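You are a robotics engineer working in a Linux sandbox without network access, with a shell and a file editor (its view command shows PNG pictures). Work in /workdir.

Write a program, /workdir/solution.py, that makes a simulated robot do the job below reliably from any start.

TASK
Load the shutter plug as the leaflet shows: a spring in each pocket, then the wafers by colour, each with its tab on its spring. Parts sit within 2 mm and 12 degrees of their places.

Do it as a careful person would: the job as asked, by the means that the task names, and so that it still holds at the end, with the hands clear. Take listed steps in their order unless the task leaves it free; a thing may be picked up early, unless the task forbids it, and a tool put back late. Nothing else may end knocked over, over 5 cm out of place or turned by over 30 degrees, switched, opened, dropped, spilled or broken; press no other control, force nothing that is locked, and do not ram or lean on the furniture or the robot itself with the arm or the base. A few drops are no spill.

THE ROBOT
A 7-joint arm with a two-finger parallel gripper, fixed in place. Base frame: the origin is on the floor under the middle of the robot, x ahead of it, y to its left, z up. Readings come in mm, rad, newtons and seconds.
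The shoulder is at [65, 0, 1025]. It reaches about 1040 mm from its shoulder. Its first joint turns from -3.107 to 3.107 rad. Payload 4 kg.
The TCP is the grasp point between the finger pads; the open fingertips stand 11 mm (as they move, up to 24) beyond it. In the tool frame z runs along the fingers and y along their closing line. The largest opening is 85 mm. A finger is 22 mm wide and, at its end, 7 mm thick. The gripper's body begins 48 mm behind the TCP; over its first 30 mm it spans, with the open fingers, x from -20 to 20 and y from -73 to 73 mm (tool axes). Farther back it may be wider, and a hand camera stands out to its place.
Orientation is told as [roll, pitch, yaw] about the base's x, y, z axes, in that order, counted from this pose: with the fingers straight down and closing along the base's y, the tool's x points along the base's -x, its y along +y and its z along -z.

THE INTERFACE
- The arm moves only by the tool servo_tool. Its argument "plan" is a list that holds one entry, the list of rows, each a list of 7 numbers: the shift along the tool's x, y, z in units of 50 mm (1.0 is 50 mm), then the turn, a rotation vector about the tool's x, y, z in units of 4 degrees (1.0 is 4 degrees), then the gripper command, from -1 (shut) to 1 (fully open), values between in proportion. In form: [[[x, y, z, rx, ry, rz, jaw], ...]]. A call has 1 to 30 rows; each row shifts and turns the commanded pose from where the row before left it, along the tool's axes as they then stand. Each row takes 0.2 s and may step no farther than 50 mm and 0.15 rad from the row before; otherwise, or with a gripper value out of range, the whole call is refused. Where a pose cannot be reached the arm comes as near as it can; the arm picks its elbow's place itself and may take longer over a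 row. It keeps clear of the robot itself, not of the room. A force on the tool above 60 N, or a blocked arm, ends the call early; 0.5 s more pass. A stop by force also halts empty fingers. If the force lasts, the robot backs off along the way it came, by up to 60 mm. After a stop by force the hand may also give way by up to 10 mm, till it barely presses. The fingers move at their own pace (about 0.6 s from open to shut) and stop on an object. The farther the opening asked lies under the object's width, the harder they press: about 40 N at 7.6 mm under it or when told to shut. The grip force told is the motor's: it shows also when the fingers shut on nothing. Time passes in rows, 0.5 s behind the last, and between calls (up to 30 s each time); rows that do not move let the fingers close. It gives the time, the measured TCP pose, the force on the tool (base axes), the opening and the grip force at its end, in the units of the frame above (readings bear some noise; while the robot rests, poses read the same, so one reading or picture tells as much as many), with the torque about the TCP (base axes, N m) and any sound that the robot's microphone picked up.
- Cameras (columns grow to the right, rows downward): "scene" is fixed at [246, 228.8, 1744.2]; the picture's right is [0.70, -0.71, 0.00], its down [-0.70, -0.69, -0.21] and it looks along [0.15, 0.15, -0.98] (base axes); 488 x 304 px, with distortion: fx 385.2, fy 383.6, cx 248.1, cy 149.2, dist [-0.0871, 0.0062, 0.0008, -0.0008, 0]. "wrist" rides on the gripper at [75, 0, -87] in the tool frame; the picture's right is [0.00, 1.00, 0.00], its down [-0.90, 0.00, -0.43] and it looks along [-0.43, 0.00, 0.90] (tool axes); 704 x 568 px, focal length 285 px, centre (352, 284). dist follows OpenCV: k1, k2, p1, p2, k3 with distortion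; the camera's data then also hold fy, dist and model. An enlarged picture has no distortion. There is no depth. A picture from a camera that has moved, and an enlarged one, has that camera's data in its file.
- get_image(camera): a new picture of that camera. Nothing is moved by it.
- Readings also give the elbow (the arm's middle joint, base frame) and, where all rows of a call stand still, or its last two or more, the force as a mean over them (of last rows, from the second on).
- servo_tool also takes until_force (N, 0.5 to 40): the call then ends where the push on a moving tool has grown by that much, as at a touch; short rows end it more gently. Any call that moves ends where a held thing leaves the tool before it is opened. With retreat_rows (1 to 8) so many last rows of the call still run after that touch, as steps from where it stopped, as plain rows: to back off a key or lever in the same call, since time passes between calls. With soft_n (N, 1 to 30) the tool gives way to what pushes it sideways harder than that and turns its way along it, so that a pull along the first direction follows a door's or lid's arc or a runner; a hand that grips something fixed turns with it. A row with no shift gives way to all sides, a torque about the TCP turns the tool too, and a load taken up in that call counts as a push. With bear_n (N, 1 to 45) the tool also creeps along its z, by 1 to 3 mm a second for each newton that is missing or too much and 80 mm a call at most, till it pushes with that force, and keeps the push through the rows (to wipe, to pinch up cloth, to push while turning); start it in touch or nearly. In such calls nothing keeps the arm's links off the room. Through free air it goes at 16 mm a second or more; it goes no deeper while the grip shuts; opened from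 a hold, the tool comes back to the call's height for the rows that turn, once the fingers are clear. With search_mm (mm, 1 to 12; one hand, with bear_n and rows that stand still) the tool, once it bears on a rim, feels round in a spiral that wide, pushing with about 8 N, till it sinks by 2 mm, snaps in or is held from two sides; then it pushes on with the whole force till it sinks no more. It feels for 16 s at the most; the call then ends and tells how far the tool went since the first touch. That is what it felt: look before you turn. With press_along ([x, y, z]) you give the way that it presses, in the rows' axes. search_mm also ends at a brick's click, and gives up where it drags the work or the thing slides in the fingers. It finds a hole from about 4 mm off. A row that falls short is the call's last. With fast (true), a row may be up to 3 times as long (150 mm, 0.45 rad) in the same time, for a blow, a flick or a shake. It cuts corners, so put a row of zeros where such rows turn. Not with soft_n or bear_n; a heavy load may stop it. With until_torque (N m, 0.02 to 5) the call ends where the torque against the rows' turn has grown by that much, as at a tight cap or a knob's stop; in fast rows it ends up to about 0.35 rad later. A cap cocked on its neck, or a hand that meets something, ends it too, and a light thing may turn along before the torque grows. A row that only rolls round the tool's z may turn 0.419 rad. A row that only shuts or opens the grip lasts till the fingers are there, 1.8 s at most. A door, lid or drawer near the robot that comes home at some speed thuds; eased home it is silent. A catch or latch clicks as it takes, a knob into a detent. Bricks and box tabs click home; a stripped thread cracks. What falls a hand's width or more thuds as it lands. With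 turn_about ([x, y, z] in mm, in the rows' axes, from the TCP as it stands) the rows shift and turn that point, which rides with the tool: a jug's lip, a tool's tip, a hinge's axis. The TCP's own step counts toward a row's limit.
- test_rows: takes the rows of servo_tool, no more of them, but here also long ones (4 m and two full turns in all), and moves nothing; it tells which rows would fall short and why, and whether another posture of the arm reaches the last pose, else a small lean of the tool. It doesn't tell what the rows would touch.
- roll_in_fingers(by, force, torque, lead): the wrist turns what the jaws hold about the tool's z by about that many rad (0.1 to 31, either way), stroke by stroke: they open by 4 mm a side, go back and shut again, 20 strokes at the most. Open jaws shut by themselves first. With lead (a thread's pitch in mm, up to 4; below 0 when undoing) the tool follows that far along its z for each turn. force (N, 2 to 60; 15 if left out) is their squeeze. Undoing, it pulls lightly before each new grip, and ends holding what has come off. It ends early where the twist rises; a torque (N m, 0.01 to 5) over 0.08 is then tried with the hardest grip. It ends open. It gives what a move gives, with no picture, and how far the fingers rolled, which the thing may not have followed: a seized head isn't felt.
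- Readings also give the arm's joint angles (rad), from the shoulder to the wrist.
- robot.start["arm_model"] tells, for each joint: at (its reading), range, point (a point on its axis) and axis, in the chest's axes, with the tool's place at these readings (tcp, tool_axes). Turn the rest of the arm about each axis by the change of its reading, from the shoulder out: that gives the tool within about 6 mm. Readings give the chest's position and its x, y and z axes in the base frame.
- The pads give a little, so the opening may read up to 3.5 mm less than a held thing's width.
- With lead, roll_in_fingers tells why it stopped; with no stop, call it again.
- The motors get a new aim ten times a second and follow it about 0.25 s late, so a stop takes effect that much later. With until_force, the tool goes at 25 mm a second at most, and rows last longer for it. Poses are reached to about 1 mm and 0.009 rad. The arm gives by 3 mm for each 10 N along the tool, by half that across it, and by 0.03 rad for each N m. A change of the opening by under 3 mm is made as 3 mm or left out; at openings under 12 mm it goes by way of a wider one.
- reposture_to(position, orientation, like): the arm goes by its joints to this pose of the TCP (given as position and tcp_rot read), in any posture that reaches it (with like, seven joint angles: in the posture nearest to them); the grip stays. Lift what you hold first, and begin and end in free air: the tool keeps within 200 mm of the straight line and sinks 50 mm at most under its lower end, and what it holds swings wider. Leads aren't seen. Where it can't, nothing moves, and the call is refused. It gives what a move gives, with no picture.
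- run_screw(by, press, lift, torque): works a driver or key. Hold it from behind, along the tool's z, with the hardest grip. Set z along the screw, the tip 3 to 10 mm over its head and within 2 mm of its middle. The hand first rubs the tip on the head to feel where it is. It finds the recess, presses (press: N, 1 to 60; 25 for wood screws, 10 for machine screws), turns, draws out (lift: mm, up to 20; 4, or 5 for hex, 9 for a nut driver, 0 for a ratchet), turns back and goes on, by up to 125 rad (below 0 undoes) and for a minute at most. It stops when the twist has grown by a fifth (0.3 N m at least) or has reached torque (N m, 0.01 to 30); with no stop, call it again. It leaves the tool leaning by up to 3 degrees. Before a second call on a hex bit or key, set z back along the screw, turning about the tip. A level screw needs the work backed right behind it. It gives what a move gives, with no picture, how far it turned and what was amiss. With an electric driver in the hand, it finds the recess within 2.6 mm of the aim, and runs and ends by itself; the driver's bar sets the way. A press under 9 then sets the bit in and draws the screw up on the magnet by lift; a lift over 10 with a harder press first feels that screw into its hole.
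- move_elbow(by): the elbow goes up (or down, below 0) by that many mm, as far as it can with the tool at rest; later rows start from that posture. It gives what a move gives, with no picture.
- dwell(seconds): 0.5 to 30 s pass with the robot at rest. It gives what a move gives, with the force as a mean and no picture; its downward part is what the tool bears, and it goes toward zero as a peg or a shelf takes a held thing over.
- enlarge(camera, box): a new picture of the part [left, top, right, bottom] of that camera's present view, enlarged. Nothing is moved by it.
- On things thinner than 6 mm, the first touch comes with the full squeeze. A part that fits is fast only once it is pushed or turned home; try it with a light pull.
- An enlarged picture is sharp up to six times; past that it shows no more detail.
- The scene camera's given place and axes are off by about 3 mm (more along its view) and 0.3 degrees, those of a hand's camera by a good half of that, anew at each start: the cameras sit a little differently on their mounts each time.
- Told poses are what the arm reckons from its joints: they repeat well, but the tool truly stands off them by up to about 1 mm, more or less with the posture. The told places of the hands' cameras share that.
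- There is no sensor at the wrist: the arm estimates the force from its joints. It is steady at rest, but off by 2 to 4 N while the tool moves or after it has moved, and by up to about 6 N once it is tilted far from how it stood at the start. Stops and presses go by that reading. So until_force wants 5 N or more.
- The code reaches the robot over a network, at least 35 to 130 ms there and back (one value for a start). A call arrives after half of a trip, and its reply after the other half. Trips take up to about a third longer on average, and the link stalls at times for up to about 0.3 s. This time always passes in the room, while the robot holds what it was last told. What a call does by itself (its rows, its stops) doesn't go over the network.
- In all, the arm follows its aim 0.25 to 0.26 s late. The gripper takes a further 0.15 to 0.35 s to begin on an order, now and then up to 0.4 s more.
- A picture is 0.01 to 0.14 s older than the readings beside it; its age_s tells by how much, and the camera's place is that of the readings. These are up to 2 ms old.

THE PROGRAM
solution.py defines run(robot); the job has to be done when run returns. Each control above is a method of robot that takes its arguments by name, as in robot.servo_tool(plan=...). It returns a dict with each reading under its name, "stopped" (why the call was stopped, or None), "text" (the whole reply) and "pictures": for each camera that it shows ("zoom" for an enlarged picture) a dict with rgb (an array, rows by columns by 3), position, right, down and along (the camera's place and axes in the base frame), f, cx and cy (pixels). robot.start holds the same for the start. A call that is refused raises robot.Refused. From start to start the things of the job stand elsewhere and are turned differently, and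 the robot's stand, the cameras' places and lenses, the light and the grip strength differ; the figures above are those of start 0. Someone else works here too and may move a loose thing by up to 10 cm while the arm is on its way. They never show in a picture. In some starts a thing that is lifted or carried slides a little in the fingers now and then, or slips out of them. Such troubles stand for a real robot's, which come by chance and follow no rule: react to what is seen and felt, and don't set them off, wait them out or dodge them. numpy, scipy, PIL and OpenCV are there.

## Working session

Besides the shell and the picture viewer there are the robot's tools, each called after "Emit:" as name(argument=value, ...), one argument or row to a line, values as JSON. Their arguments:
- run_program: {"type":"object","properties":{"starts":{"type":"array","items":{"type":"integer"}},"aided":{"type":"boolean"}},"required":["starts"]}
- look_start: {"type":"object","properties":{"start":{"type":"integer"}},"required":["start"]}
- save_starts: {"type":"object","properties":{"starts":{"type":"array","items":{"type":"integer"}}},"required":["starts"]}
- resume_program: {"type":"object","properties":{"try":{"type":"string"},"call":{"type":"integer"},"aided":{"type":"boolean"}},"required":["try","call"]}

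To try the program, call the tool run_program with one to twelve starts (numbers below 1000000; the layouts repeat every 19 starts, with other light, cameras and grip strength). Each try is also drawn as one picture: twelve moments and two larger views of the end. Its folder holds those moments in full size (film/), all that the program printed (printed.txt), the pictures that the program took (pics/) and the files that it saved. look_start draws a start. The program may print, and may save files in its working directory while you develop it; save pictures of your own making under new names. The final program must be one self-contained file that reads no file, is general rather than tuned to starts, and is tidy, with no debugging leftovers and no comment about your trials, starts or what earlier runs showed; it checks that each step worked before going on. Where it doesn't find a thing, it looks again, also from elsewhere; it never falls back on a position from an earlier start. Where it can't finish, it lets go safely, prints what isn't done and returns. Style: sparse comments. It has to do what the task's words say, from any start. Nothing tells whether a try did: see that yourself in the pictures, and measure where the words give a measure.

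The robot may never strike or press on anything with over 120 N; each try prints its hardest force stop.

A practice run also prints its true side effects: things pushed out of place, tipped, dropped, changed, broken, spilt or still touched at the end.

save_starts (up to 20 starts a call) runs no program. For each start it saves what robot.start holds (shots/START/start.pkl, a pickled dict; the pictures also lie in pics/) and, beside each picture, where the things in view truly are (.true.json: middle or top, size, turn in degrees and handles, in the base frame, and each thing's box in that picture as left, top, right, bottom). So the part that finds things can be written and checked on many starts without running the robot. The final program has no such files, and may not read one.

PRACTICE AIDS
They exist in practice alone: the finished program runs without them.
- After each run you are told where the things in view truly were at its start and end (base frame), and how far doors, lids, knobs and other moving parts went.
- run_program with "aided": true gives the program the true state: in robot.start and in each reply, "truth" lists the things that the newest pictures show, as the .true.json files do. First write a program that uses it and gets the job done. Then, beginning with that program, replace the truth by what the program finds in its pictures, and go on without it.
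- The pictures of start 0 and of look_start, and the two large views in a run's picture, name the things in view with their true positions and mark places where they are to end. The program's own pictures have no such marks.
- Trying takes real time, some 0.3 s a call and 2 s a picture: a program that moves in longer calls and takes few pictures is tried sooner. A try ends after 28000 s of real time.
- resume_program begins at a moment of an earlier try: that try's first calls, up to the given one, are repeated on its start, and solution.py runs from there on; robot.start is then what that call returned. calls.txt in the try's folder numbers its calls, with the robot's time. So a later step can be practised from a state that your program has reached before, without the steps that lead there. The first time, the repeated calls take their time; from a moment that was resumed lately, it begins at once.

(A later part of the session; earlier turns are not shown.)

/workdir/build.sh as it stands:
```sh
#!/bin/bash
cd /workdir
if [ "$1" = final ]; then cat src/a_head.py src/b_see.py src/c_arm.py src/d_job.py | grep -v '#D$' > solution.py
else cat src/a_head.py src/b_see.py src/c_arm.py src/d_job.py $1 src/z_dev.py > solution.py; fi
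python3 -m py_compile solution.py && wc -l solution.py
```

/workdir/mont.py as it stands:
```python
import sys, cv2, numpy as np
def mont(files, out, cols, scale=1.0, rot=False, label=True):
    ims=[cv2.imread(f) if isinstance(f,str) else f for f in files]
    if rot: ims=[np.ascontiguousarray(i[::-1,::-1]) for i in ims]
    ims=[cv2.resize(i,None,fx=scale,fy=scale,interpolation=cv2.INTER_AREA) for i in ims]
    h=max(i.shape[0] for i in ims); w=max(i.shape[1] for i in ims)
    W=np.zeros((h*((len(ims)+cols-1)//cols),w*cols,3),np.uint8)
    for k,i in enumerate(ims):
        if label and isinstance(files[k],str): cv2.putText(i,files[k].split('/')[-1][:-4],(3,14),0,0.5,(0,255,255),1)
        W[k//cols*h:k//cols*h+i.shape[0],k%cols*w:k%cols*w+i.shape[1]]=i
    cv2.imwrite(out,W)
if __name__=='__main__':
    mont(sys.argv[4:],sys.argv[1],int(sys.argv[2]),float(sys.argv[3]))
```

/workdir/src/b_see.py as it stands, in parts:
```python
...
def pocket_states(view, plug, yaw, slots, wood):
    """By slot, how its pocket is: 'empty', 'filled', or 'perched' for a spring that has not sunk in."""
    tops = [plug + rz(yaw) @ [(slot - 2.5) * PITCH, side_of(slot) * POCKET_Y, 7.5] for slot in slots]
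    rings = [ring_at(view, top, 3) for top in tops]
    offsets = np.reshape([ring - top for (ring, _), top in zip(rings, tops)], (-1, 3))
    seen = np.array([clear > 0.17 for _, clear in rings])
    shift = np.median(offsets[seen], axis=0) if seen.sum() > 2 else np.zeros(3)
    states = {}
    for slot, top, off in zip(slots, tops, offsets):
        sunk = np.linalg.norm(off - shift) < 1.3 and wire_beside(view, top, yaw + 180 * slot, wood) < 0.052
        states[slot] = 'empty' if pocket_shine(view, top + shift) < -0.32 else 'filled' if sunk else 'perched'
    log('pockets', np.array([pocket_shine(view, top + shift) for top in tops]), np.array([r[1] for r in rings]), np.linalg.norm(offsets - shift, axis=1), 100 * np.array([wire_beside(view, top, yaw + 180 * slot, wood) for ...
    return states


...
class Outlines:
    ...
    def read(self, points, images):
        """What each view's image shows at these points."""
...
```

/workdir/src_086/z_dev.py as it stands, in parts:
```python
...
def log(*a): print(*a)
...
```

View /tmp/m.png

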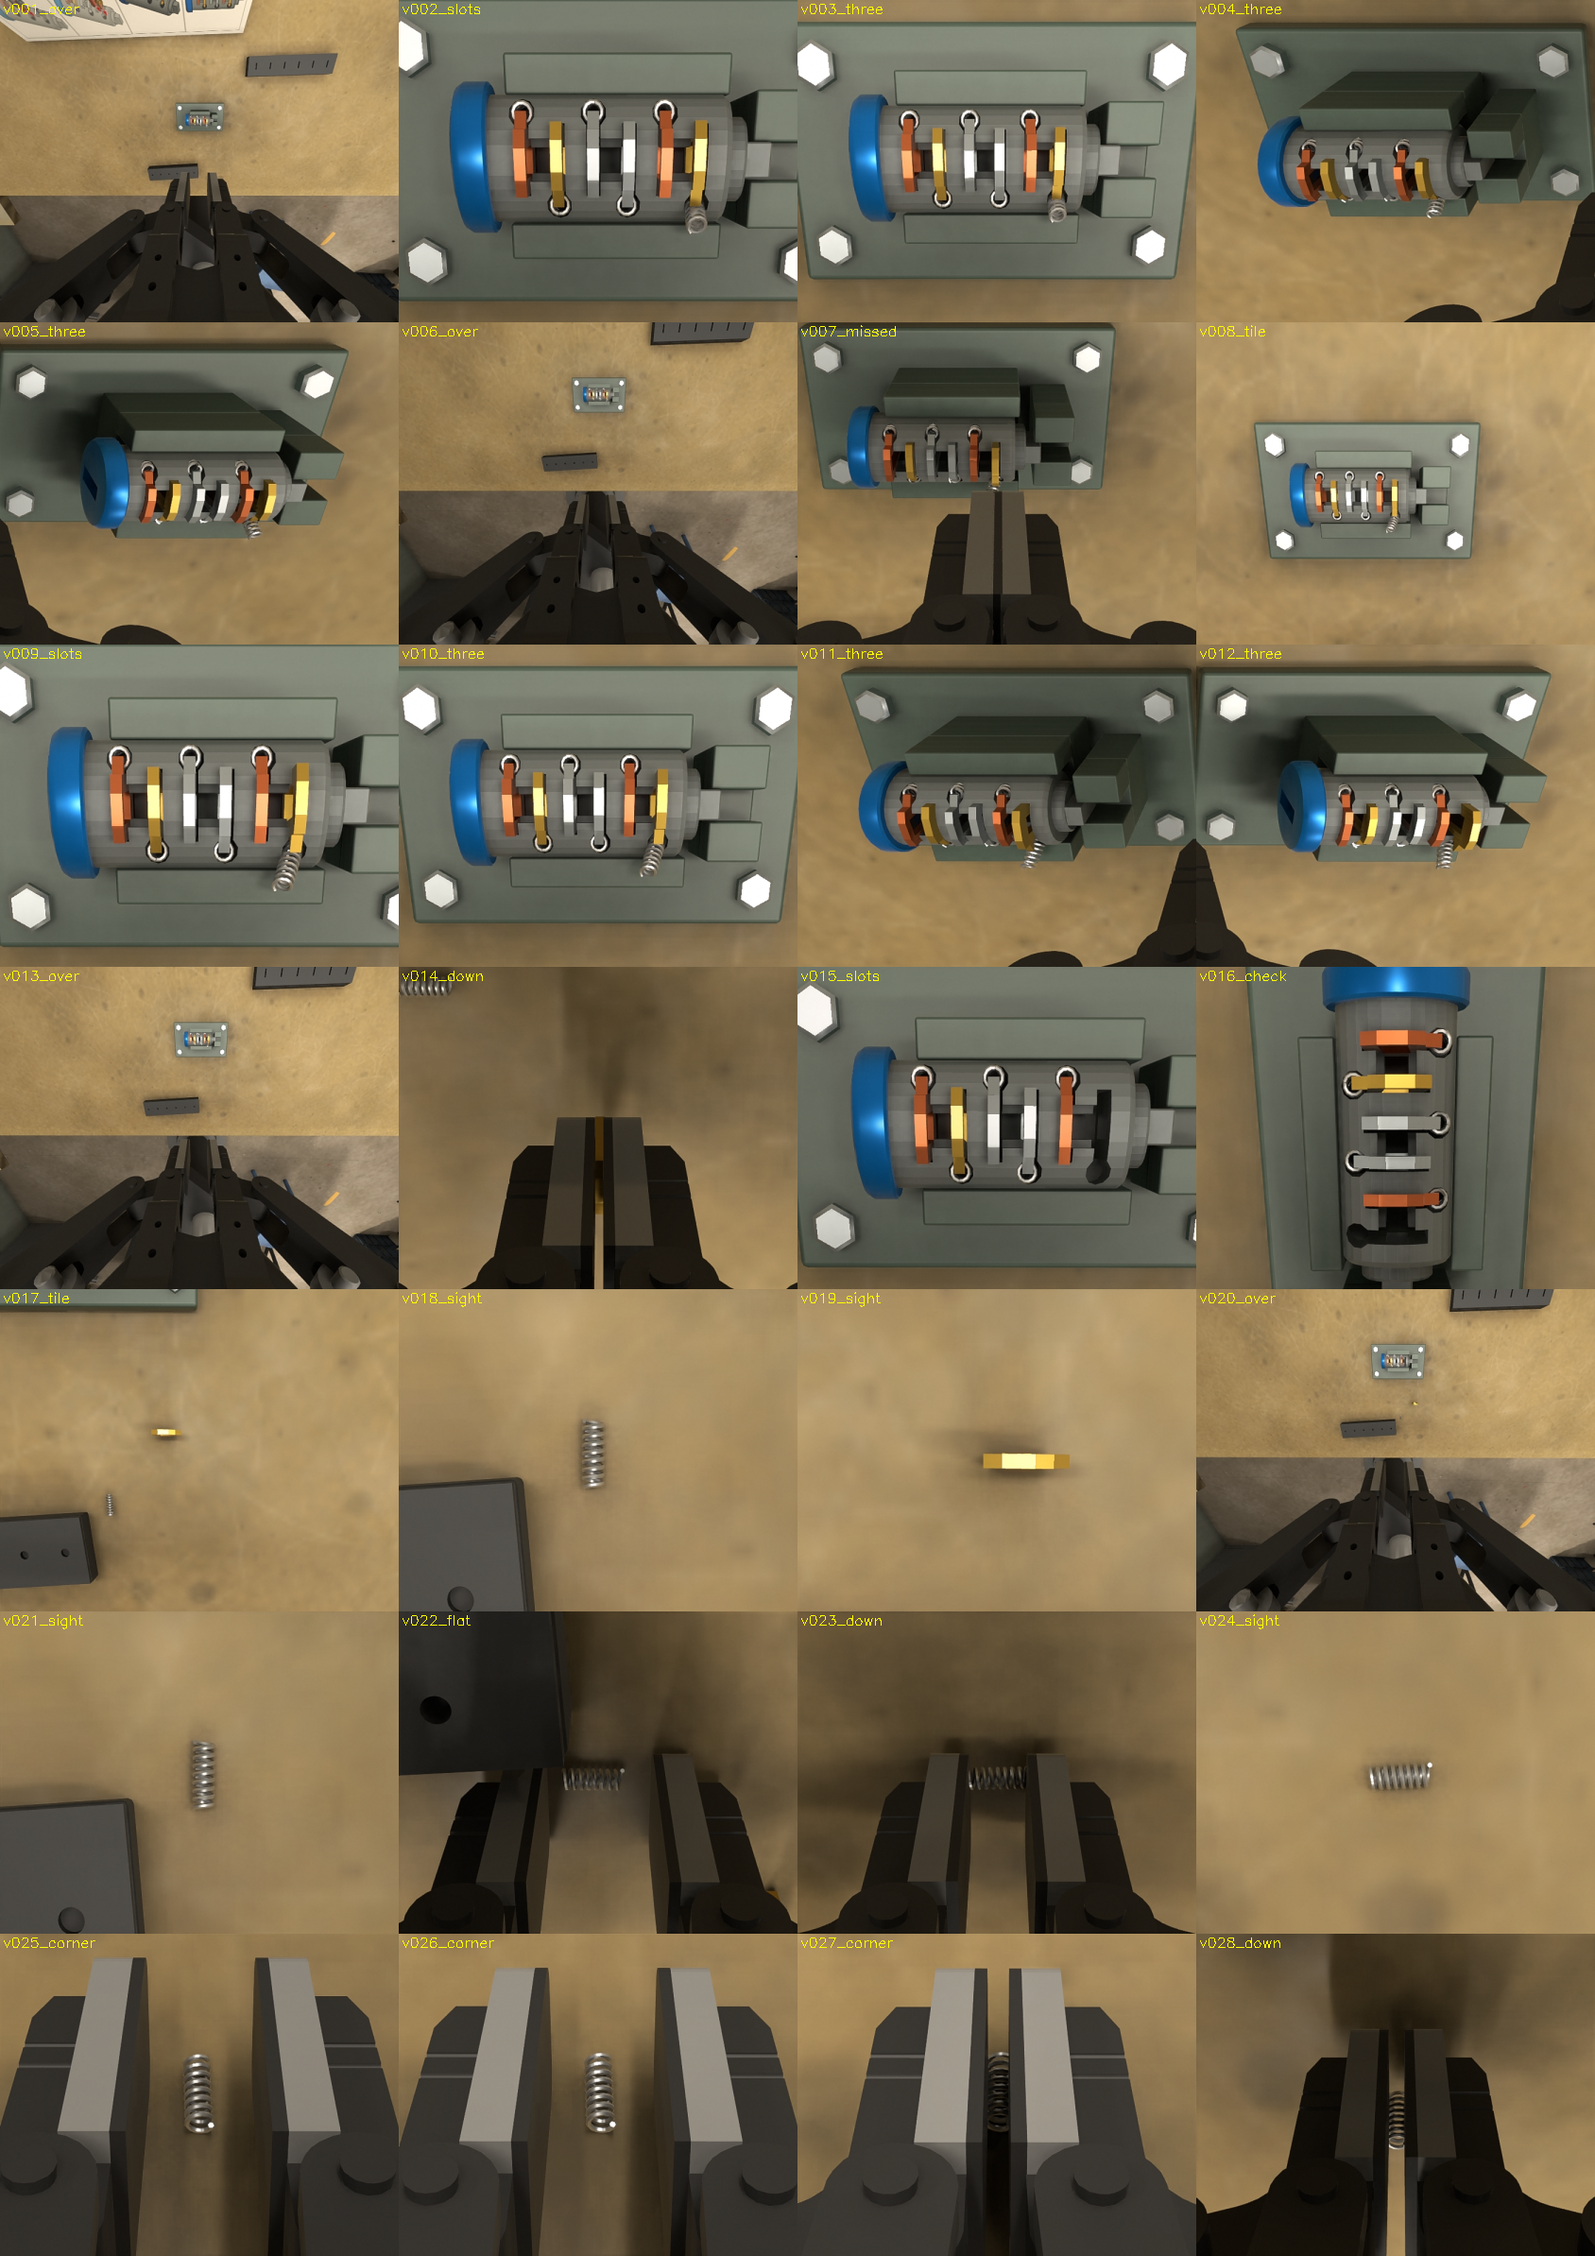

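```bash
cd /workdir && sed -i 's/wood) < 0.052/wood) < 0.045/' src/b_see.py && for d in runs/086_start6002 runs/086_start6001; do echo == $d; grep -n "MISSED\|^pose\|^shift\|^flat held\|^set down\|^regrip\|^drag\|^laid\|^flat grip\|^corner held\|^tabs\|^pulled\|_three" $d/log.txt | awk '!/_three/ || (++n%3==1)' | cut -c1-150; done
```

```text
== runs/086_start6002
140:tabs [None, None, None, None, None, None]
187:tabs [('copper', True), None, None, None, None, None]
198:MISSED stopped in row 6: the held thing left the tool; the commanded pose is now the measured one [597.3 342.3 840. ] 0.0 [0.848, 1.028, 0.717, 1.
218:tabs [('copper', True), None, None, None, None, None]
220:      [v048_three t=422.6]
223:pose [108.66  15.13   7.73] [-0.98  0.19  0.06] 0.991792567344617 608 brass
226:shift 12.0 [-1.25  3.8  -4.41] 2.7879542363200267 -72.20960243028301 2
238:flat held 1.9 [-0.31  0.42 -2.83] tilt 79.32373519097239 -4.333705024165222
241:MISSED stopped in row 4: the held thing left the tool; the commanded pose is now the measured one [608.8 362.  840.7] 0.0 [0.555, 1.016, -0.066, 0
261:tabs [('copper', True), None, None, None, None, None]
263:      [v056_three t=465.7]
266:pose [127.47  21.3    1.93] [ 0.06 -0.04 -1.  ] 0.9755286503764028 723 brass
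269:shift 2.7883640947430877 [ 0.06  2.24 -1.73] 14.210620095973322 241.63184502181403 0
276:flat held 13.9 [ 0.43 -0.36  0.13] tilt 92.34985207738588 -1.9621767424783796
281:laid [0.26 0.1  0.35] 13.9
288:regrip [-0.38 -0.   -0.11] 13.9
295:set down [-0.25  0.18  0.03]
296:      [v065_three t=561.2]
299:pose [  11.95 -101.07    1.56] [-0.08 -0.03  1.  ] 0.9690216000859116 621 brass
301:shift 1.7782787004813372 [ 0.74 -2.11 -1.52] 14.165681023764709 -224.20175026505316 0
308:flat held 13.9 [0.53 0.31 0.14] tilt 91.81822324903212 -2.145814471351099
313:laid [-0.12 -0.37  0.25] 13.9
319:regrip [-0.22 -0.48 -0.  ] 13.9
326:set down [ 0.2   0.81 -0.22]
327:      [v073_three t=663.4]
330:pose [  10.87 -104.38    1.68] [ 0.09 -0.03 -1.  ] 0.9638013459133625 691 brass
332:shift 2.499843861810973 [ 2.13 -0.68 -1.71] 14.18152111050469 135.55681900043567 0
339:flat held 13.9 [-0.26 -0.05  0.44] tilt 91.57572976182279 -1.7640530156377743
342:MISSED stopped in row 10: the held thing left the tool; the commanded pose is now the measured one [491.3 462.6 777.8] 10.8 [0.953, 1.037, 0.311, 
365:tabs [('copper', True), None, None, None, None, None]
367:      [v080_three t=719.2]
370:pose [-53.67   0.24   9.59] [-0.1   0.02 -1.  ] 0.9743303829967072 1507 brass
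373:shift 1.259890125038396 [-6.21  5.15 -0.84] 14.148385815851725 -46.87139970299299 0
380:flat held 13.9 [-0.18 -0.34 -0.28] tilt 88.86185152512361 -8.056104216253503
386:set down [ 0.26  0.4  -0.07]
387:      [v086_three t=771.7]
390:pose [   0.35 -101.06    1.58] [-0.09 -0.04 -1.  ] 0.9725475261027943 1062 brass
392:shift 1.6805488228775403 [-2.09  0.78 -1.54] 14.152682990049716 -46.649975654387106 0
398:flat held 13.9 [ 0.16 -0.1   0.34] tilt 92.15424401468061 -2.000008193091289
403:laid [0.28 0.88 0.15] 13.9
410:regrip [-0.33 -0.25 -0.22] 13.9
417:set down [-0.26  1.12  0.43]
418:      [v094_three t=870.4]
421:pose [ -11.98 -101.13    1.58] [-0.08 -0.01 -1.  ] 0.970745027751163 607 brass
423:shift 1.9616489133670711 [-2.13  0.7  -1.55] 14.158510958851538 -45.03722999155818 0
429:flat held 13.9 [0.46 0.53 0.34] tilt 90.175147310669 -2.1053765540855043
434:laid [0.   0.38 0.15] 13.9
441:regrip [-0.9  -0.33 -0.52] 13.9
447:set down [-0.46  0.15  0.68]
448:      [v102_three t=967.8]
451:pose [  -0.79 -100.93   11.28] [-0.03  1.   -0.01] 0.9903189448764083 481 brass
484:tabs [('copper', True), ('brass', True), None, None, None, None]
502:MISSED stopped in row 2: the held thing left the tool; the commanded pose is now the measured one [657.7 295.4 837.9] 0.0 [0.7, 1.112, 0.747, 0.81
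519:tabs [('copper', True), ('brass', True), None, None, None, None]
521:      [v118_three t=1065.2]
524:pose [190.7    6.67  20.85] [-0.15  0.01 -0.99] 0.9839043174579123 1319 steel
527:shift 1.7967067368896323 [-0.67  2.13 -1.8 ] 14.074424126617155 133.98596155513044 0
534:flat held 13.9 [ 0.46 -0.08  0.24] tilt 89.16552631249567 1.594673426796044
539:laid [-0.04  0.47  0.25] 13.9
546:regrip [-0.19 -0.94  0.  ] 13.9
553:set down [0.   0.7  0.24]
554:      [v127_three t=1174.8]
557:pose [ -12.4  -100.99    1.88] [-0.08 -0.   -1.  ] 0.9891725548898573 681 steel
559:shift 1.9938727555464766 [-2.14  0.67 -1.58] 14.15764673624453 -44.20175630125115 0
566:flat held 13.9 [0.61 0.31 0.07] tilt 90.08841128223175 -2.0340511303875415
571:laid [-0.25  0.64  0.25] 13.9
577:regrip [-0.47  0.17 -0.02] 13.9
584:set down [0.25 0.92 0.42]
585:      [v135_three t=1265.4]
588:pose [  -0.49 -101.08   12.28] [0.11 0.99 0.06] 0.9147956249514028 121 steel
590:shift 12.0 [ 1.42  1.4  -1.11] 3.24686536670435 224.2101794339879 2
602:flat held 1.9 [ 0.44  0.36 -3.35] tilt 6.489152813639791 -2.749186711455981
607:set down [-0.33  0.45  1.68]
608:      [v140_three t=1316.2]
611:pose [  -2.14 -102.89   11.99] [ 0.11  0.99 -0.03] 0.8842651140995564 199 steel
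644:tabs [('copper', True), ('brass', True), ('steel', True), None, None, None]
688:tabs [('copper', True), ('brass', True), ('steel', True), ('steel', True), None, None]
726:tabs [('copper', True), ('brass', True), ('steel', True), ('steel', True), ('copper', True), None]
762:tabs [('copper', True), ('brass', True), ('steel', True), ('steel', True), ('copper', True), ('brass', True)]
== runs/086_start6001
118:flat grip 4.0 180 0 14.0 [-70.61  23.65 -36.  ] 180.08183086701513
130:flat held 4.0 [ 0.48 -0.53  0.56]
133:MISSED stopped in row 3: the held thing left the tool; the commanded pose is now the measured one [429.2 338.8 798.2] 0.0 [0.412, 0.824, -0.546, 1
151:flat grip 4.0 89.91816913298487 0 19.005701651358883 [ 38.42 -75.87 -36.  ] 180.08183086701513
158:flat held 11.2 [0.01 0.49 0.46]
164:set down [ 0.19 -0.29  0.76]
173:corner held 4.0
179:set down [ 1.15 -0.51  0.91]
208:tabs [None, None, None, None, None, None]
254:tabs [('copper', True), None, None, None, None, None]
265:MISSED stopped in row 1: the held thing left the tool; the commanded pose is now the measured one [614.4 419.  827.2] 0.0 [0.723, 1.164, 0.312, 0.
283:tabs [('copper', True), None, None, None, None, None]
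285:      [v066_three t=581.6]
288:pose [113.88  96.1   25.1 ] [ 1.   -0.06 -0.04] 0.9911152046431857 556 brass
291:shift 12.0 [ 1.35  1.48 -4.18] 2.531258070709722 226.91721931831898 2
303:flat held 2.0 [ 0.54 -0.19 -1.9 ] tilt 93.28958457633469 -1.5907688734460974
308:set down [-0.49  0.81  1.56]
309:      [v072_three t=649.8]
312:pose [ 39.98 -91.09  11.42] [ 0.37 -0.93  0.04] 0.9958546018005968 520 brass
314:shift 12.0 [ 1.33 -1.49 -0.78] 2.9045021846849868 131.76503062105155 2
326:flat held 2.0 [-0.08  0.16 -4.22] tilt 158.60621269543464 -1.6849265752360956
332:set down [ 0.04 -0.38  0.06]
333:      [v077_three t=718.2]
336:pose [ 40.15 -91.66   5.65] [ 1.    0.01 -0.06] 0.9924395515387928 551 brass
338:shift 12.0 [-1.45  1.38 -3.85] 2.711394106372185 -45.19966940601884 2
350:flat held 2.0 [-0.17  0.36 -1.79] tilt 89.42228977215268 -2.6873344143805484
356:set down [-0.67  0.51 -0.26]
357:      [v082_three t=781.2]
360:pose [ 39.14 -91.28  11.47] [ 0.36  0.93 -0.04] 0.9899131720214066 451 brass
362:shift 12.0 [-1.37  1.46 -1.11] 2.8690443794420046 -46.45917199646624 2
374:flat held 2.0 [-0.09 -0.2  -4.36] tilt 21.026103665828455 -1.6585225585939507
380:set down [ 0.9  -0.71  0.32]
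381:      [v087_three t=833.7]
384:pose [ 40.75 -78.81   1.45] [-0.04 -0.02  1.  ] 0.970048655785686 428 brass
386:shift 1.9983328381871388 [ 2.12  0.71 -1.35] 14.192629338852903 -134.72503675003856 0
392:flat held 14.0 [0.52 0.23 0.22] tilt 91.08884273323112 -2.871034919912818
397:laid [-0.05  0.39  0.57] 14.0
404:regrip [-0.53  0.07  0.24] 14.0
410:set down [0.39 0.49 1.3 ]
411:      [v095_three t=936.0]
414:pose [ 28.17 -92.27   1.27] [ 0.06 -0.05  1.  ] 0.973744228164013 559 brass
416:shift 2.4067546146779932 [-0.7   2.13 -1.29] 14.215832238270995 -45.176382008715954 0
422:flat held 7.6 [0.7  0.51 2.3 ] tilt 92.48942829520765 -1.9566788382481013
424:MISSED the fingers do not hold the wafer [414.2 342.1 766.2] 17.6 [0.606, 0.81, -0.257, 1.677, 0.293, 0.695, 1.339]
438:tabs [('copper', True), None, None, None, None, None]
440:      [v102_three t=977.8]
443:pose [ 29.02 -92.28   1.06] [ 0.05 -0.01  1.  ] 0.9697979836311909 663 brass
446:shift 1.9260515082152097 [-0.5   2.19 -1.08] 14.191742251703094 -50.396672174060534 0
452:flat held 8.0 [1.01 0.45 2.2 ] tilt 90.44656874370664 -1.5660925187671948
454:MISSED the fingers do not hold the wafer [415.4 341.5 766.1] 18.0 [0.635, 0.801, -0.208, 1.681, 0.243, 0.682, 1.292]
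468:tabs [('copper', True), None, None, None, None, None]
470:      [v110_three t=1022.0]
473:pose [ 28.16 -91.36   1.2 ] [ 0.08 -0.01  1.  ] 0.9698311026442632 761 brass
476:shift 1.85729465639713 [-0.27  2.22 -1.23] 14.160504134135536 -56.19072011632967 0
483:flat held 14.0 [0.4 0.4 0.3] tilt 90.38347339627404 -2.144686633521119
488:laid [-0.29  0.18  0.46] 14.0
495:regrip [-0.6  -0.28  0.39] 14.0
501:set down [-0.    0.66  1.09]
502:      [v119_three t=1125.0]
505:pose [  72.28 -152.32    1.27] [ 0.05 -0.02 -1.  ] 0.9679733597218687 581 brass
507:shift 2.19778592385353 [ 2.12 -0.74 -1.28] 14.196782392009302 133.96501168375454 0
513:flat held 14.0 [0.56 0.11 0.6 ] tilt 91.37568777901896 -2.1859490839798967
516:MISSED stopped in row 28: the held thing left the tool; the commanded pose is now the measured one [419.8 463.1 838.7] 19.2 [0.782, 0.862, -0.253,
540:tabs [('copper', True), None, None, None, None, None]
542:      [v126_three t=1169.0]
545:pose [-74.02   3.37   1.1 ] [-0.05 -0.03 -1.  ] 0.9684599649278062 801 brass
548:shift 1.5506538171592865 [-9.74 -2.49 -1.07] 14.18775229750695 8.62005077803488 0
555:flat held 14.0 [ 0.87 -0.02  0.3 ] tilt 91.86519114390791 -9.595215824764072
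561:set down [ 0.3  -0.67 -0.27]
562:      [v132_three t=1220.5]
565:pose [ 40.35 -90.03   1.45] [-0.09 -0.03 -1.  ] 0.9719485930624503 973 brass
567:shift 1.6104380833526193 [-2.09  0.77 -1.41] 14.1567046784255 -46.55315131018486 0
573:flat held 14.0 [0.58 0.22 0.4 ] tilt 91.86539389499919 -1.736833203859554
578:laid [-0.15 -0.03  0.66] 14.0
585:regrip [-1.06  0.75  0.07] 14.0
592:set down [0.08 0.26 0.64]
593:      [v140_three t=1323.6]
596:pose [ 27.38 -89.24   1.64] [-0.06 -0.02 -1.  ] 0.9726526847940725 525 brass
598:shift 1.9955688373698877 [-2.13  0.67 -1.57] 14.178473520416043 -44.08811786055179 0
605:flat held 14.0 [0.6  0.85 0.35] tilt 91.6188470940829 -2.3780461363159153
610:laid [0.51 0.53 0.76] 14.0
617:regrip [-1.2   0.02  0.14] 14.0
624:set down [-0.13  0.85  0.64]
625:      [v148_three t=1422.7]
628:pose [ 39.19 -89.16  11.33] [ 0.01  1.   -0.02] 0.997912855910392 488 brass
662:tabs [('copper', True), ('brass', True), None, None, None, None]
708:tabs [('copper', True), ('brass', True), ('steel', True), None, None, None]
744:tabs [('copper', True), ('brass', True), ('steel', True), ('steel', True), None, None]
781:tabs [('copper', True), ('brass', True), ('steel', True), ('steel', True), ('copper', True), None]
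830:tabs [('copper', True), ('brass', True), ('steel', True), ('steel', True), ('copper', True), ('brass', True)]
```

```bash
cd /workdir && cat > /tmp/reg.py <<'E'
import glob,re,sys
import numpy as np
def nums(l): return [float(x) for x in re.findall(r'-?\d+\.?\d*(?:e-?\d+)?',l)]
ok=n=0
for f in sorted(glob.glob('runs/*/log.txt')):
    if f[5:8]<sys.argv[1]: continue
    L=open(f).read().split('\n')
    for i,l in enumerate(L):
        if l.startswith('regrip'):
            rest=L[i+1:i+30]
            sd=[x for x in rest if x.startswith('set down')]; po=[x for x in rest if x.startswith('pose')]; dn=[x for x in rest if '_down' in x]
            la=[x for x in L[i-14:i] if x.startswith('laid')]; fh=[x for x in L[i-25:i] if x.startswith('flat held')]
            if not sd or not po or any('MISSED' in x for x in rest[:rest.index(po[0])]): continue
            p=nums(po[0]); good=p[4]>.98; ok+=good; n+=1
            print(f[5:-8],dn[0].split()[0][1:],'OK ' if good else 'BAD',nums(l)[:3],nums(sd[0]),p[:6],round(nums(fh[-1])[-2]),round(nums(fh[-1])[-1],1))
print(ok,n)
E
python3 /tmp/reg.py 070
```

```text
078_start167 v071_down BAD [-0.84, -0.11, -0.29] [0.55, -0.09, 0.41] [-92.15, -114.29, 1.55, 0.06, -0.04, 1.0] 90 -2.5
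078_start167 v079_down OK  [-0.3, -0.06, -0.07] [0.9, -0.01, -0.16] [-80.44, -110.38, 10.68, -0.04, 1.0, -0.03] 93 -2.2
078_start168 v059_down OK  [-1.32, -0.5, -0.55] [-0.03, 0.93, -0.18] [60.05, -154.24, 11.72, 0.04, 1.0, -0.03] 90 -1.8
078_start168 v080_down OK  [-1.27, -0.17, -0.53] [-0.15, 0.6, -1.04] [59.75, -153.66, 11.18, 0.06, 1.0, -0.03] 92 -1.6
078_start168 v106_down OK  [-0.93, 0.52, -0.47] [0.01, 0.06, -1.13] [100.53, -94.51, 12.27, -0.11, 0.99, -0.01] 91 -1.8
078_start169 v049_down OK  [-1.86, -0.14, -1.42] [0.55, -0.27, -0.23] [-39.74, -135.44, 11.43, 0.04, 1.0, 0.02] 91 -2.3
078_start169 v129_down OK  [-1.54, 0.44, -1.28] [-0.35, 0.91, -1.35] [-0.9, -91.88, 11.22, 0.02, 1.0, -0.01] 92 -2.2
078_start170 v065_down OK  [-0.79, 0.37, -0.38] [0.73, 0.61, 0.34] [-59.86, -111.64, 11.78, -0.0, 1.0, -0.02] 93 -2.1
078_start171 v060_down BAD [-1.21, 0.5, 0.61] [0.39, 0.36, 1.57] [45.18, -94.18, 1.36, 0.08, -0.01, 1.0] 90 -1.9
078_start171 v068_down OK  [-1.15, -0.11, 0.56] [-0.33, 0.86, 0.15] [59.3, -93.53, 11.44, 0.04, 1.0, 0.02] 90 -2.3
078_start171 v126_down OK  [-1.21, -0.09, 0.71] [-0.25, 0.97, 0.09] [-0.34, -93.94, 12.13, -0.11, 0.99, 0.02] 90 -2.5
078_start171 v164_down BAD [-0.81, 0.15, 0.93] [-0.29, 0.3, 1.68] [-12.02, -140.43, 1.12, -0.05, -0.0, -1.0] 88 -2.0
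078_start171 v172_down BAD [-1.11, 0.89, 0.86] [0.07, 1.03, 1.29] [-12.75, -140.53, 1.55, -0.09, -0.0, -1.0] 90 -2.7
078_start171 v180_down OK  [-0.6, 0.81, 0.73] [-0.41, 0.87, 0.74] [-1.31, -140.44, 11.7, -0.01, 1.0, -0.02] 90 -2.2
078_start172 v095_down OK  [-1.0, 0.44, -0.32] [0.11, -0.58, 0.62] [-59.3, -113.37, 11.92, 0.12, 0.99, -0.02] 90 -1.9
078_start172 v120_down BAD [-0.25, -0.22, 0.07] [0.63, 0.04, 0.9] [-71.63, -115.86, 1.84, 0.09, -0.0, 1.0] 89 -2.1
078_start172 v128_down OK  [-1.21, -0.01, -0.57] [0.78, -0.24, -0.94] [-58.74, -112.94, 11.6, 0.13, 0.99, 0.01] 90 -2.6
078_start173 v073_down BAD [-0.83, 0.32, -0.2] [-0.87, 0.85, -0.5] [-12.9, -90.97, 1.22, -0.06, -0.02, -1.0] 92 -1.6
078_start173 v081_down OK  [-1.23, 1.05, -0.34] [-0.48, 1.16, -0.1] [-1.56, -89.99, 10.95, 0.0, 1.0, -0.02] 91 -2.4
078_start173 v130_down BAD [-0.32, 0.13, 0.04] [0.84, -0.29, -0.72] [-46.5, -114.12, 1.0, 0.05, 0.02, -1.0] 89 -1.2
078_start173 v138_down BAD [-0.97, 0.63, 0.07] [0.84, -0.08, -0.46] [-47.24, -113.73, 0.97, 0.05, 0.02, -1.0] 88 -2.1
078_start173 v146_down BAD [-0.95, -0.31, -0.39] [0.89, -0.11, -0.49] [-71.19, -113.87, 1.02, 0.04, 0.0, 1.0] 89 -2.4
078_start173 v167_down BAD [-0.5, 0.72, 0.09] [-0.44, 1.01, -0.76] [-13.51, -93.74, 0.81, -0.0, 0.0, 1.0] 90 -1.5
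078_start173 v175_down OK  [-0.76, 1.02, 0.1] [-0.62, 1.11, -1.87] [-1.68, -93.81, 11.41, 0.03, 1.0, 0.01] 90 -1.9
078_start2007 v065_down BAD [-1.15, 0.21, -1.38] [0.65, -0.06, 0.16] [-8.25, -116.36, 1.52, 0.05, -0.05, -1.0] 91 -2.4
078_start2007 v073_down BAD [-1.33, 0.51, -1.5] [0.93, 0.04, -1.59] [-7.04, -114.69, 1.42, 0.09, -0.04, -1.0] 93 -2.1
078_start2007 v174_down OK  [-0.91, 0.16, -1.1] [0.6, -0.25, -0.8] [-59.55, -115.64, 11.03, 0.02, 1.0, -0.03] 93 -2.2
078_start2007 v213_down BAD [-1.76, -0.16, -1.7] [0.12, -0.22, 0.07] [-71.67, -116.59, 1.71, 0.08, -0.01, 1.0] 90 -2.4
078_start2007 v232_down BAD [-0.98, 1.06, -1.5] [0.74, -0.58, -1.65] [-26.33, -152.54, 1.98, -0.08, -0.0, 1.0] 90 -3.7
078_start2007 v240_down BAD [-1.4, 0.79, -1.3] [0.87, -0.16, -0.78] [-52.15, -152.92, 1.88, -0.09, -0.02, -1.0] 90 -4.2
078_start2007 v259_down OK  [-1.55, 0.07, -1.5] [0.91, -0.53, -0.5] [0.94, -145.71, 12.32, -0.12, 0.99, -0.03] 89 -1.9
078_start2007 v307_down BAD [-1.22, 0.19, -1.21] [0.54, 0.1, -0.77] [-10.54, -142.04, 1.95, -0.06, -0.0, -1.0] 89 -3.6
078_start2007 v315_down OK  [-1.57, -0.18, -1.41] [-0.16, -0.22, -0.69] [-0.02, -145.91, 12.25, -0.11, 0.99, -0.01] 90 -0.0
078_start2007 v344_down OK  [-1.29, -0.05, -1.41] [0.49, -0.42, -0.85] [0.89, -112.67, 11.48, 0.02, 1.0, 0.02] 91 -0.5
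078_start2007 v514_down OK  [-1.08, 0.43, -1.38] [0.65, -0.32, -0.67] [1.35, -115.66, 11.07, 0.03, 1.0, -0.03] 93 -2.3
080_start3000 v077_down BAD [-0.99, 0.25, -0.41] [0.18, 0.14, -0.11] [48.3, -102.44, 1.47, -0.06, -0.03, -1.0] 87 -2.7
080_start3000 v085_down BAD [-0.52, -0.7, 0.01] [-0.92, 0.78, -0.8] [72.21, -102.94, 1.7, -0.06, 0.02, 1.0] 92 -2.2
080_start3000 v093_down OK  [-0.64, 0.76, -0.01] [0.55, 0.1, 0.87] [61.12, -105.93, 11.34, 0.04, 1.0, 0.03] 89 -2.5
080_start4010 v056_down OK  [-1.05, 0.99, -1.0] [0.57, -0.4, 0.95] [0.47, -112.47, 11.63, -0.02, 1.0, 0.03] 93 3.5
080_start4010 v115_down BAD [-2.08, -0.17, -1.25] [0.25, 0.12, 0.36] [-12.23, -115.82, 1.45, 0.08, -0.05, 1.0] 91 -2.6
080_start4010 v123_down BAD [-1.54, 0.83, -1.23] [0.73, -0.51, -0.07] [14.51, -111.54, 1.41, -0.04, -0.01, 1.0] 93 -2.3
080_start4010 v155_down OK  [-2.16, -0.27, -1.22] [0.49, 0.23, -0.69] [-0.15, -115.89, 11.67, 0.03, 1.0, -0.03] 91 -2.1
081_start5007 v101_down OK  [-0.51, 0.5, -0.55] [0.4, 0.24, 1.02] [-0.2, -95.43, 11.62, 0.03, 1.0, 0.02] 88 -2.3
081_start5011 v090_down OK  [-0.96, 0.19, 0.26] [0.9, 0.24, 0.24] [-119.81, -106.27, 11.92, -0.11, 0.99, -0.02] 90 -2.3
083_start5009 v094_down OK  [-1.55, 0.19, -0.47] [0.77, 0.41, -0.08] [-0.49, -132.9, 11.52, 0.04, 1.0, 0.02] 89 -1.8
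086_start6001 v094_down BAD [-0.53, 0.07, 0.24] [0.39, 0.49, 1.3] [28.17, -92.27, 1.27, 0.06, -0.05, 1.0] 91 -2.9
086_start6001 v118_down BAD [-0.6, -0.28, 0.39] [-0.0, 0.66, 1.09] [72.28, -152.32, 1.27, 0.05, -0.02, -1.0] 90 -2.1
086_start6001 v139_down BAD [-1.06, 0.75, 0.07] [0.08, 0.26, 0.64] [27.38, -89.24, 1.64, -0.06, -0.02, -1.0] 92 -1.7
086_start6001 v147_down OK  [-1.2, 0.02, 0.14] [-0.13, 0.85, 0.64] [39.19, -89.16, 11.33, 0.01, 1.0, -0.02] 92 -2.4
086_start6002 v064_down BAD [-0.38, -0.0, -0.11] [-0.25, 0.18, 0.03] [11.95, -101.07, 1.56, -0.08, -0.03, 1.0] 92 -2.0
086_start6002 v072_down BAD [-0.22, -0.48, -0.0] [0.2, 0.81, -0.22] [10.87, -104.38, 1.68, 0.09, -0.03, -1.0] 92 -2.1
086_start6002 v093_down BAD [-0.33, -0.25, -0.22] [-0.26, 1.12, 0.43] [-11.98, -101.13, 1.58, -0.08, -0.01, -1.0] 92 -2.0
086_start6002 v101_down OK  [-0.9, -0.33, -0.52] [-0.46, 0.15, 0.68] [-0.79, -100.93, 11.28, -0.03, 1.0, -0.01] 90 -2.1
086_start6002 v126_down BAD [-0.19, -0.94, 0.0] [0.0, 0.7, 0.24] [-12.4, -100.99, 1.88, -0.08, -0.0, -1.0] 89 1.6
086_start6002 v134_down OK  [-0.47, 0.17, -0.02] [0.25, 0.92, 0.42] [-0.49, -101.08, 12.28, 0.11, 0.99, 0.06] 90 -2.0
28 55
```

```bash
cd /workdir && d=runs/086_start6002 && python3 mont.py /tmp/m.png 6 0.45 $d/v059* $d/v06[0-5]*.png $d/v069*.png $d/v07[0-3]*.png $d/v09[7-9]*.png $d/v10[0-2]*.png 2>&1 | tail -1; python3 mont.py /tmp/m.png 6 0.45 $d/v06[0-5]*.png $d/v06[89]*.png $d/v07[0-3]*.png $d/v089*.png $d/v09[0-4]*.png $d/v09[7-9]*.png $d/v10[0-2]*.png
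```

```text
(no output)
```

View /tmp/m.png

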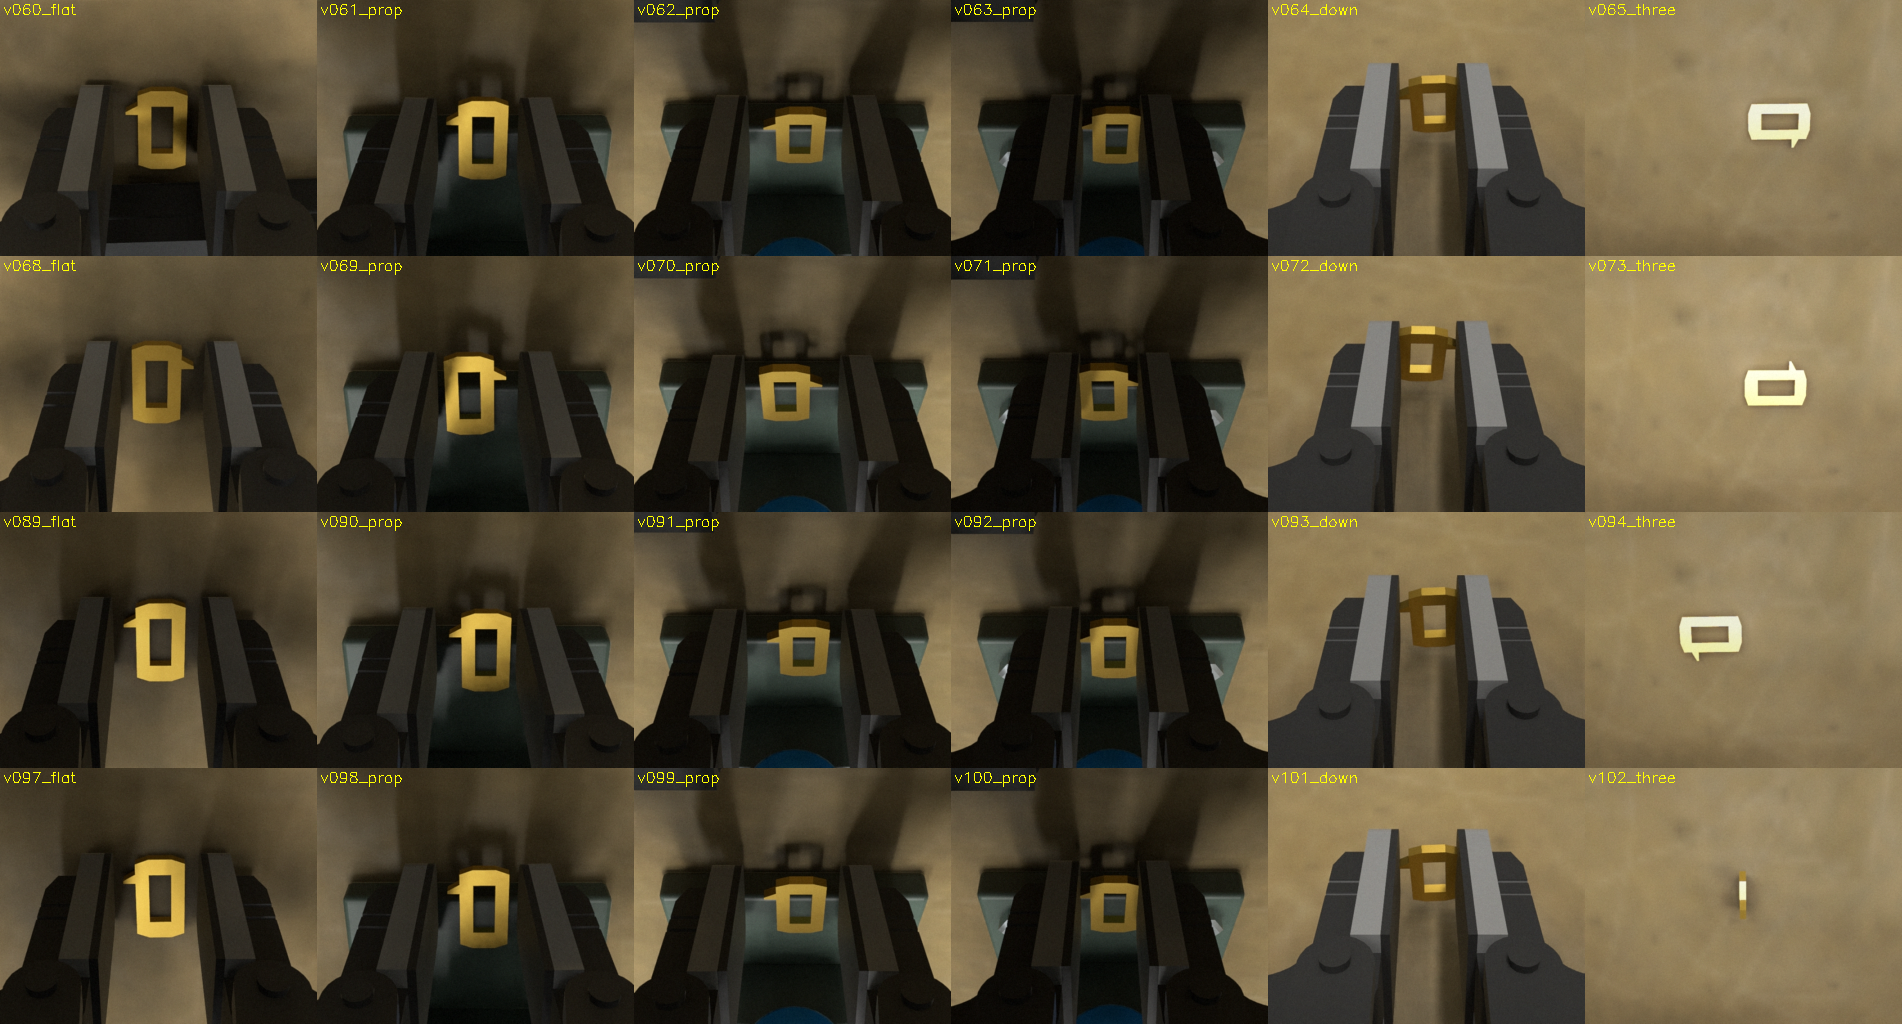

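```bash
cd /workdir && ./build.sh final && cp solution.py final_088.py && rm -rf src_088 && cp -r src src_088 && awk 'length>120{print FILENAME": "FNR}' solution.py; grep -n "log(\|tag(\|traceback\|pickle\|open(\|imwrite\|truth" solution.py; grep -n "#" solution.py; python3 -m pyflakes solution.py 2>&1 | head; python3 - <<'E'
import ast,re
s=open('/workdir/solution.py').read(); t=ast.parse(s)
names=[n.name for n in ast.walk(t) if isinstance(n,(ast.FunctionDef,ast.ClassDef))]
for n in t.body:
    if isinstance(n,ast.Assign): names+=[x.id for x in ast.walk(n.targets[0]) if isinstance(x,ast.Name)]
    if isinstance(n,(ast.Import,ast.ImportFrom)): names+=[a.asname or a.name for a in n.names]
print([n for n in names if len(re.findall(r'\b'+n+r'\b',s))<2])
E
```

```text
1805 solution.py
87:    img = np.log((view.grey if light is None else light) + 12)
203:    return np.log((rgb[..., 0] + 4) / (rgb[..., 2] + 4))
247:    green = np.uint8(128 + 100 * np.log((flat.rgb[..., 1] + 4) / (flat.rgb[..., 0] + 4)).clip(-1, 1))
286:    _, cell, yaw = best_turn(-np.log(flat.grey + 12), slot_pattern, range(0, 180, 3), 24, flat.res,
319:        green = np.log((rgb[..., 1] + 4) / (rgb[..., 0] + 4) * self.neutral[0] / self.neutral[1])
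357:    img = np.log(blur(flat.rgb[..., 2], 0.8) + 12)
396:    img = np.log(flat.grey + 12)
471:    r, g, b = np.log((np.asarray(rgb) + 3) / (np.asarray(neutral) + 3))
481:    bright = np.log((flat.rgb + 8) / (neutral + 8)).max(2).clip(0, 0.4)
501:    tab *= np.log((ends + 8) / (neutral + 8)).max() < 0.35
543:        img = np.log(blur(flat.rgb, 2) + 12)
495:    # The tab shifts the outline toward one edge of the rack.
722:            # Turn the way round that keeps the last joint in its range.
1188:        # A spring that is not held by its ends may turn square between the fingers.
1230:        # The pads have to cover the spring's middle, or they squeeze it out.
1461:                # A wafer that seems to lie a little under its support lies on it.
1487:        # Above its tip a finger grows thicker.
1511:                # The narrow ends slip from under the fingertips unless these reach well past them.
1676:                # It stands on the spring: a stroke sets that upright, and the next try keeps farther from it.
1699:            # Drawing its top toward the tab levers its foot off the pocket's floor.
python3.13: No module named pyflakes
['run']
```

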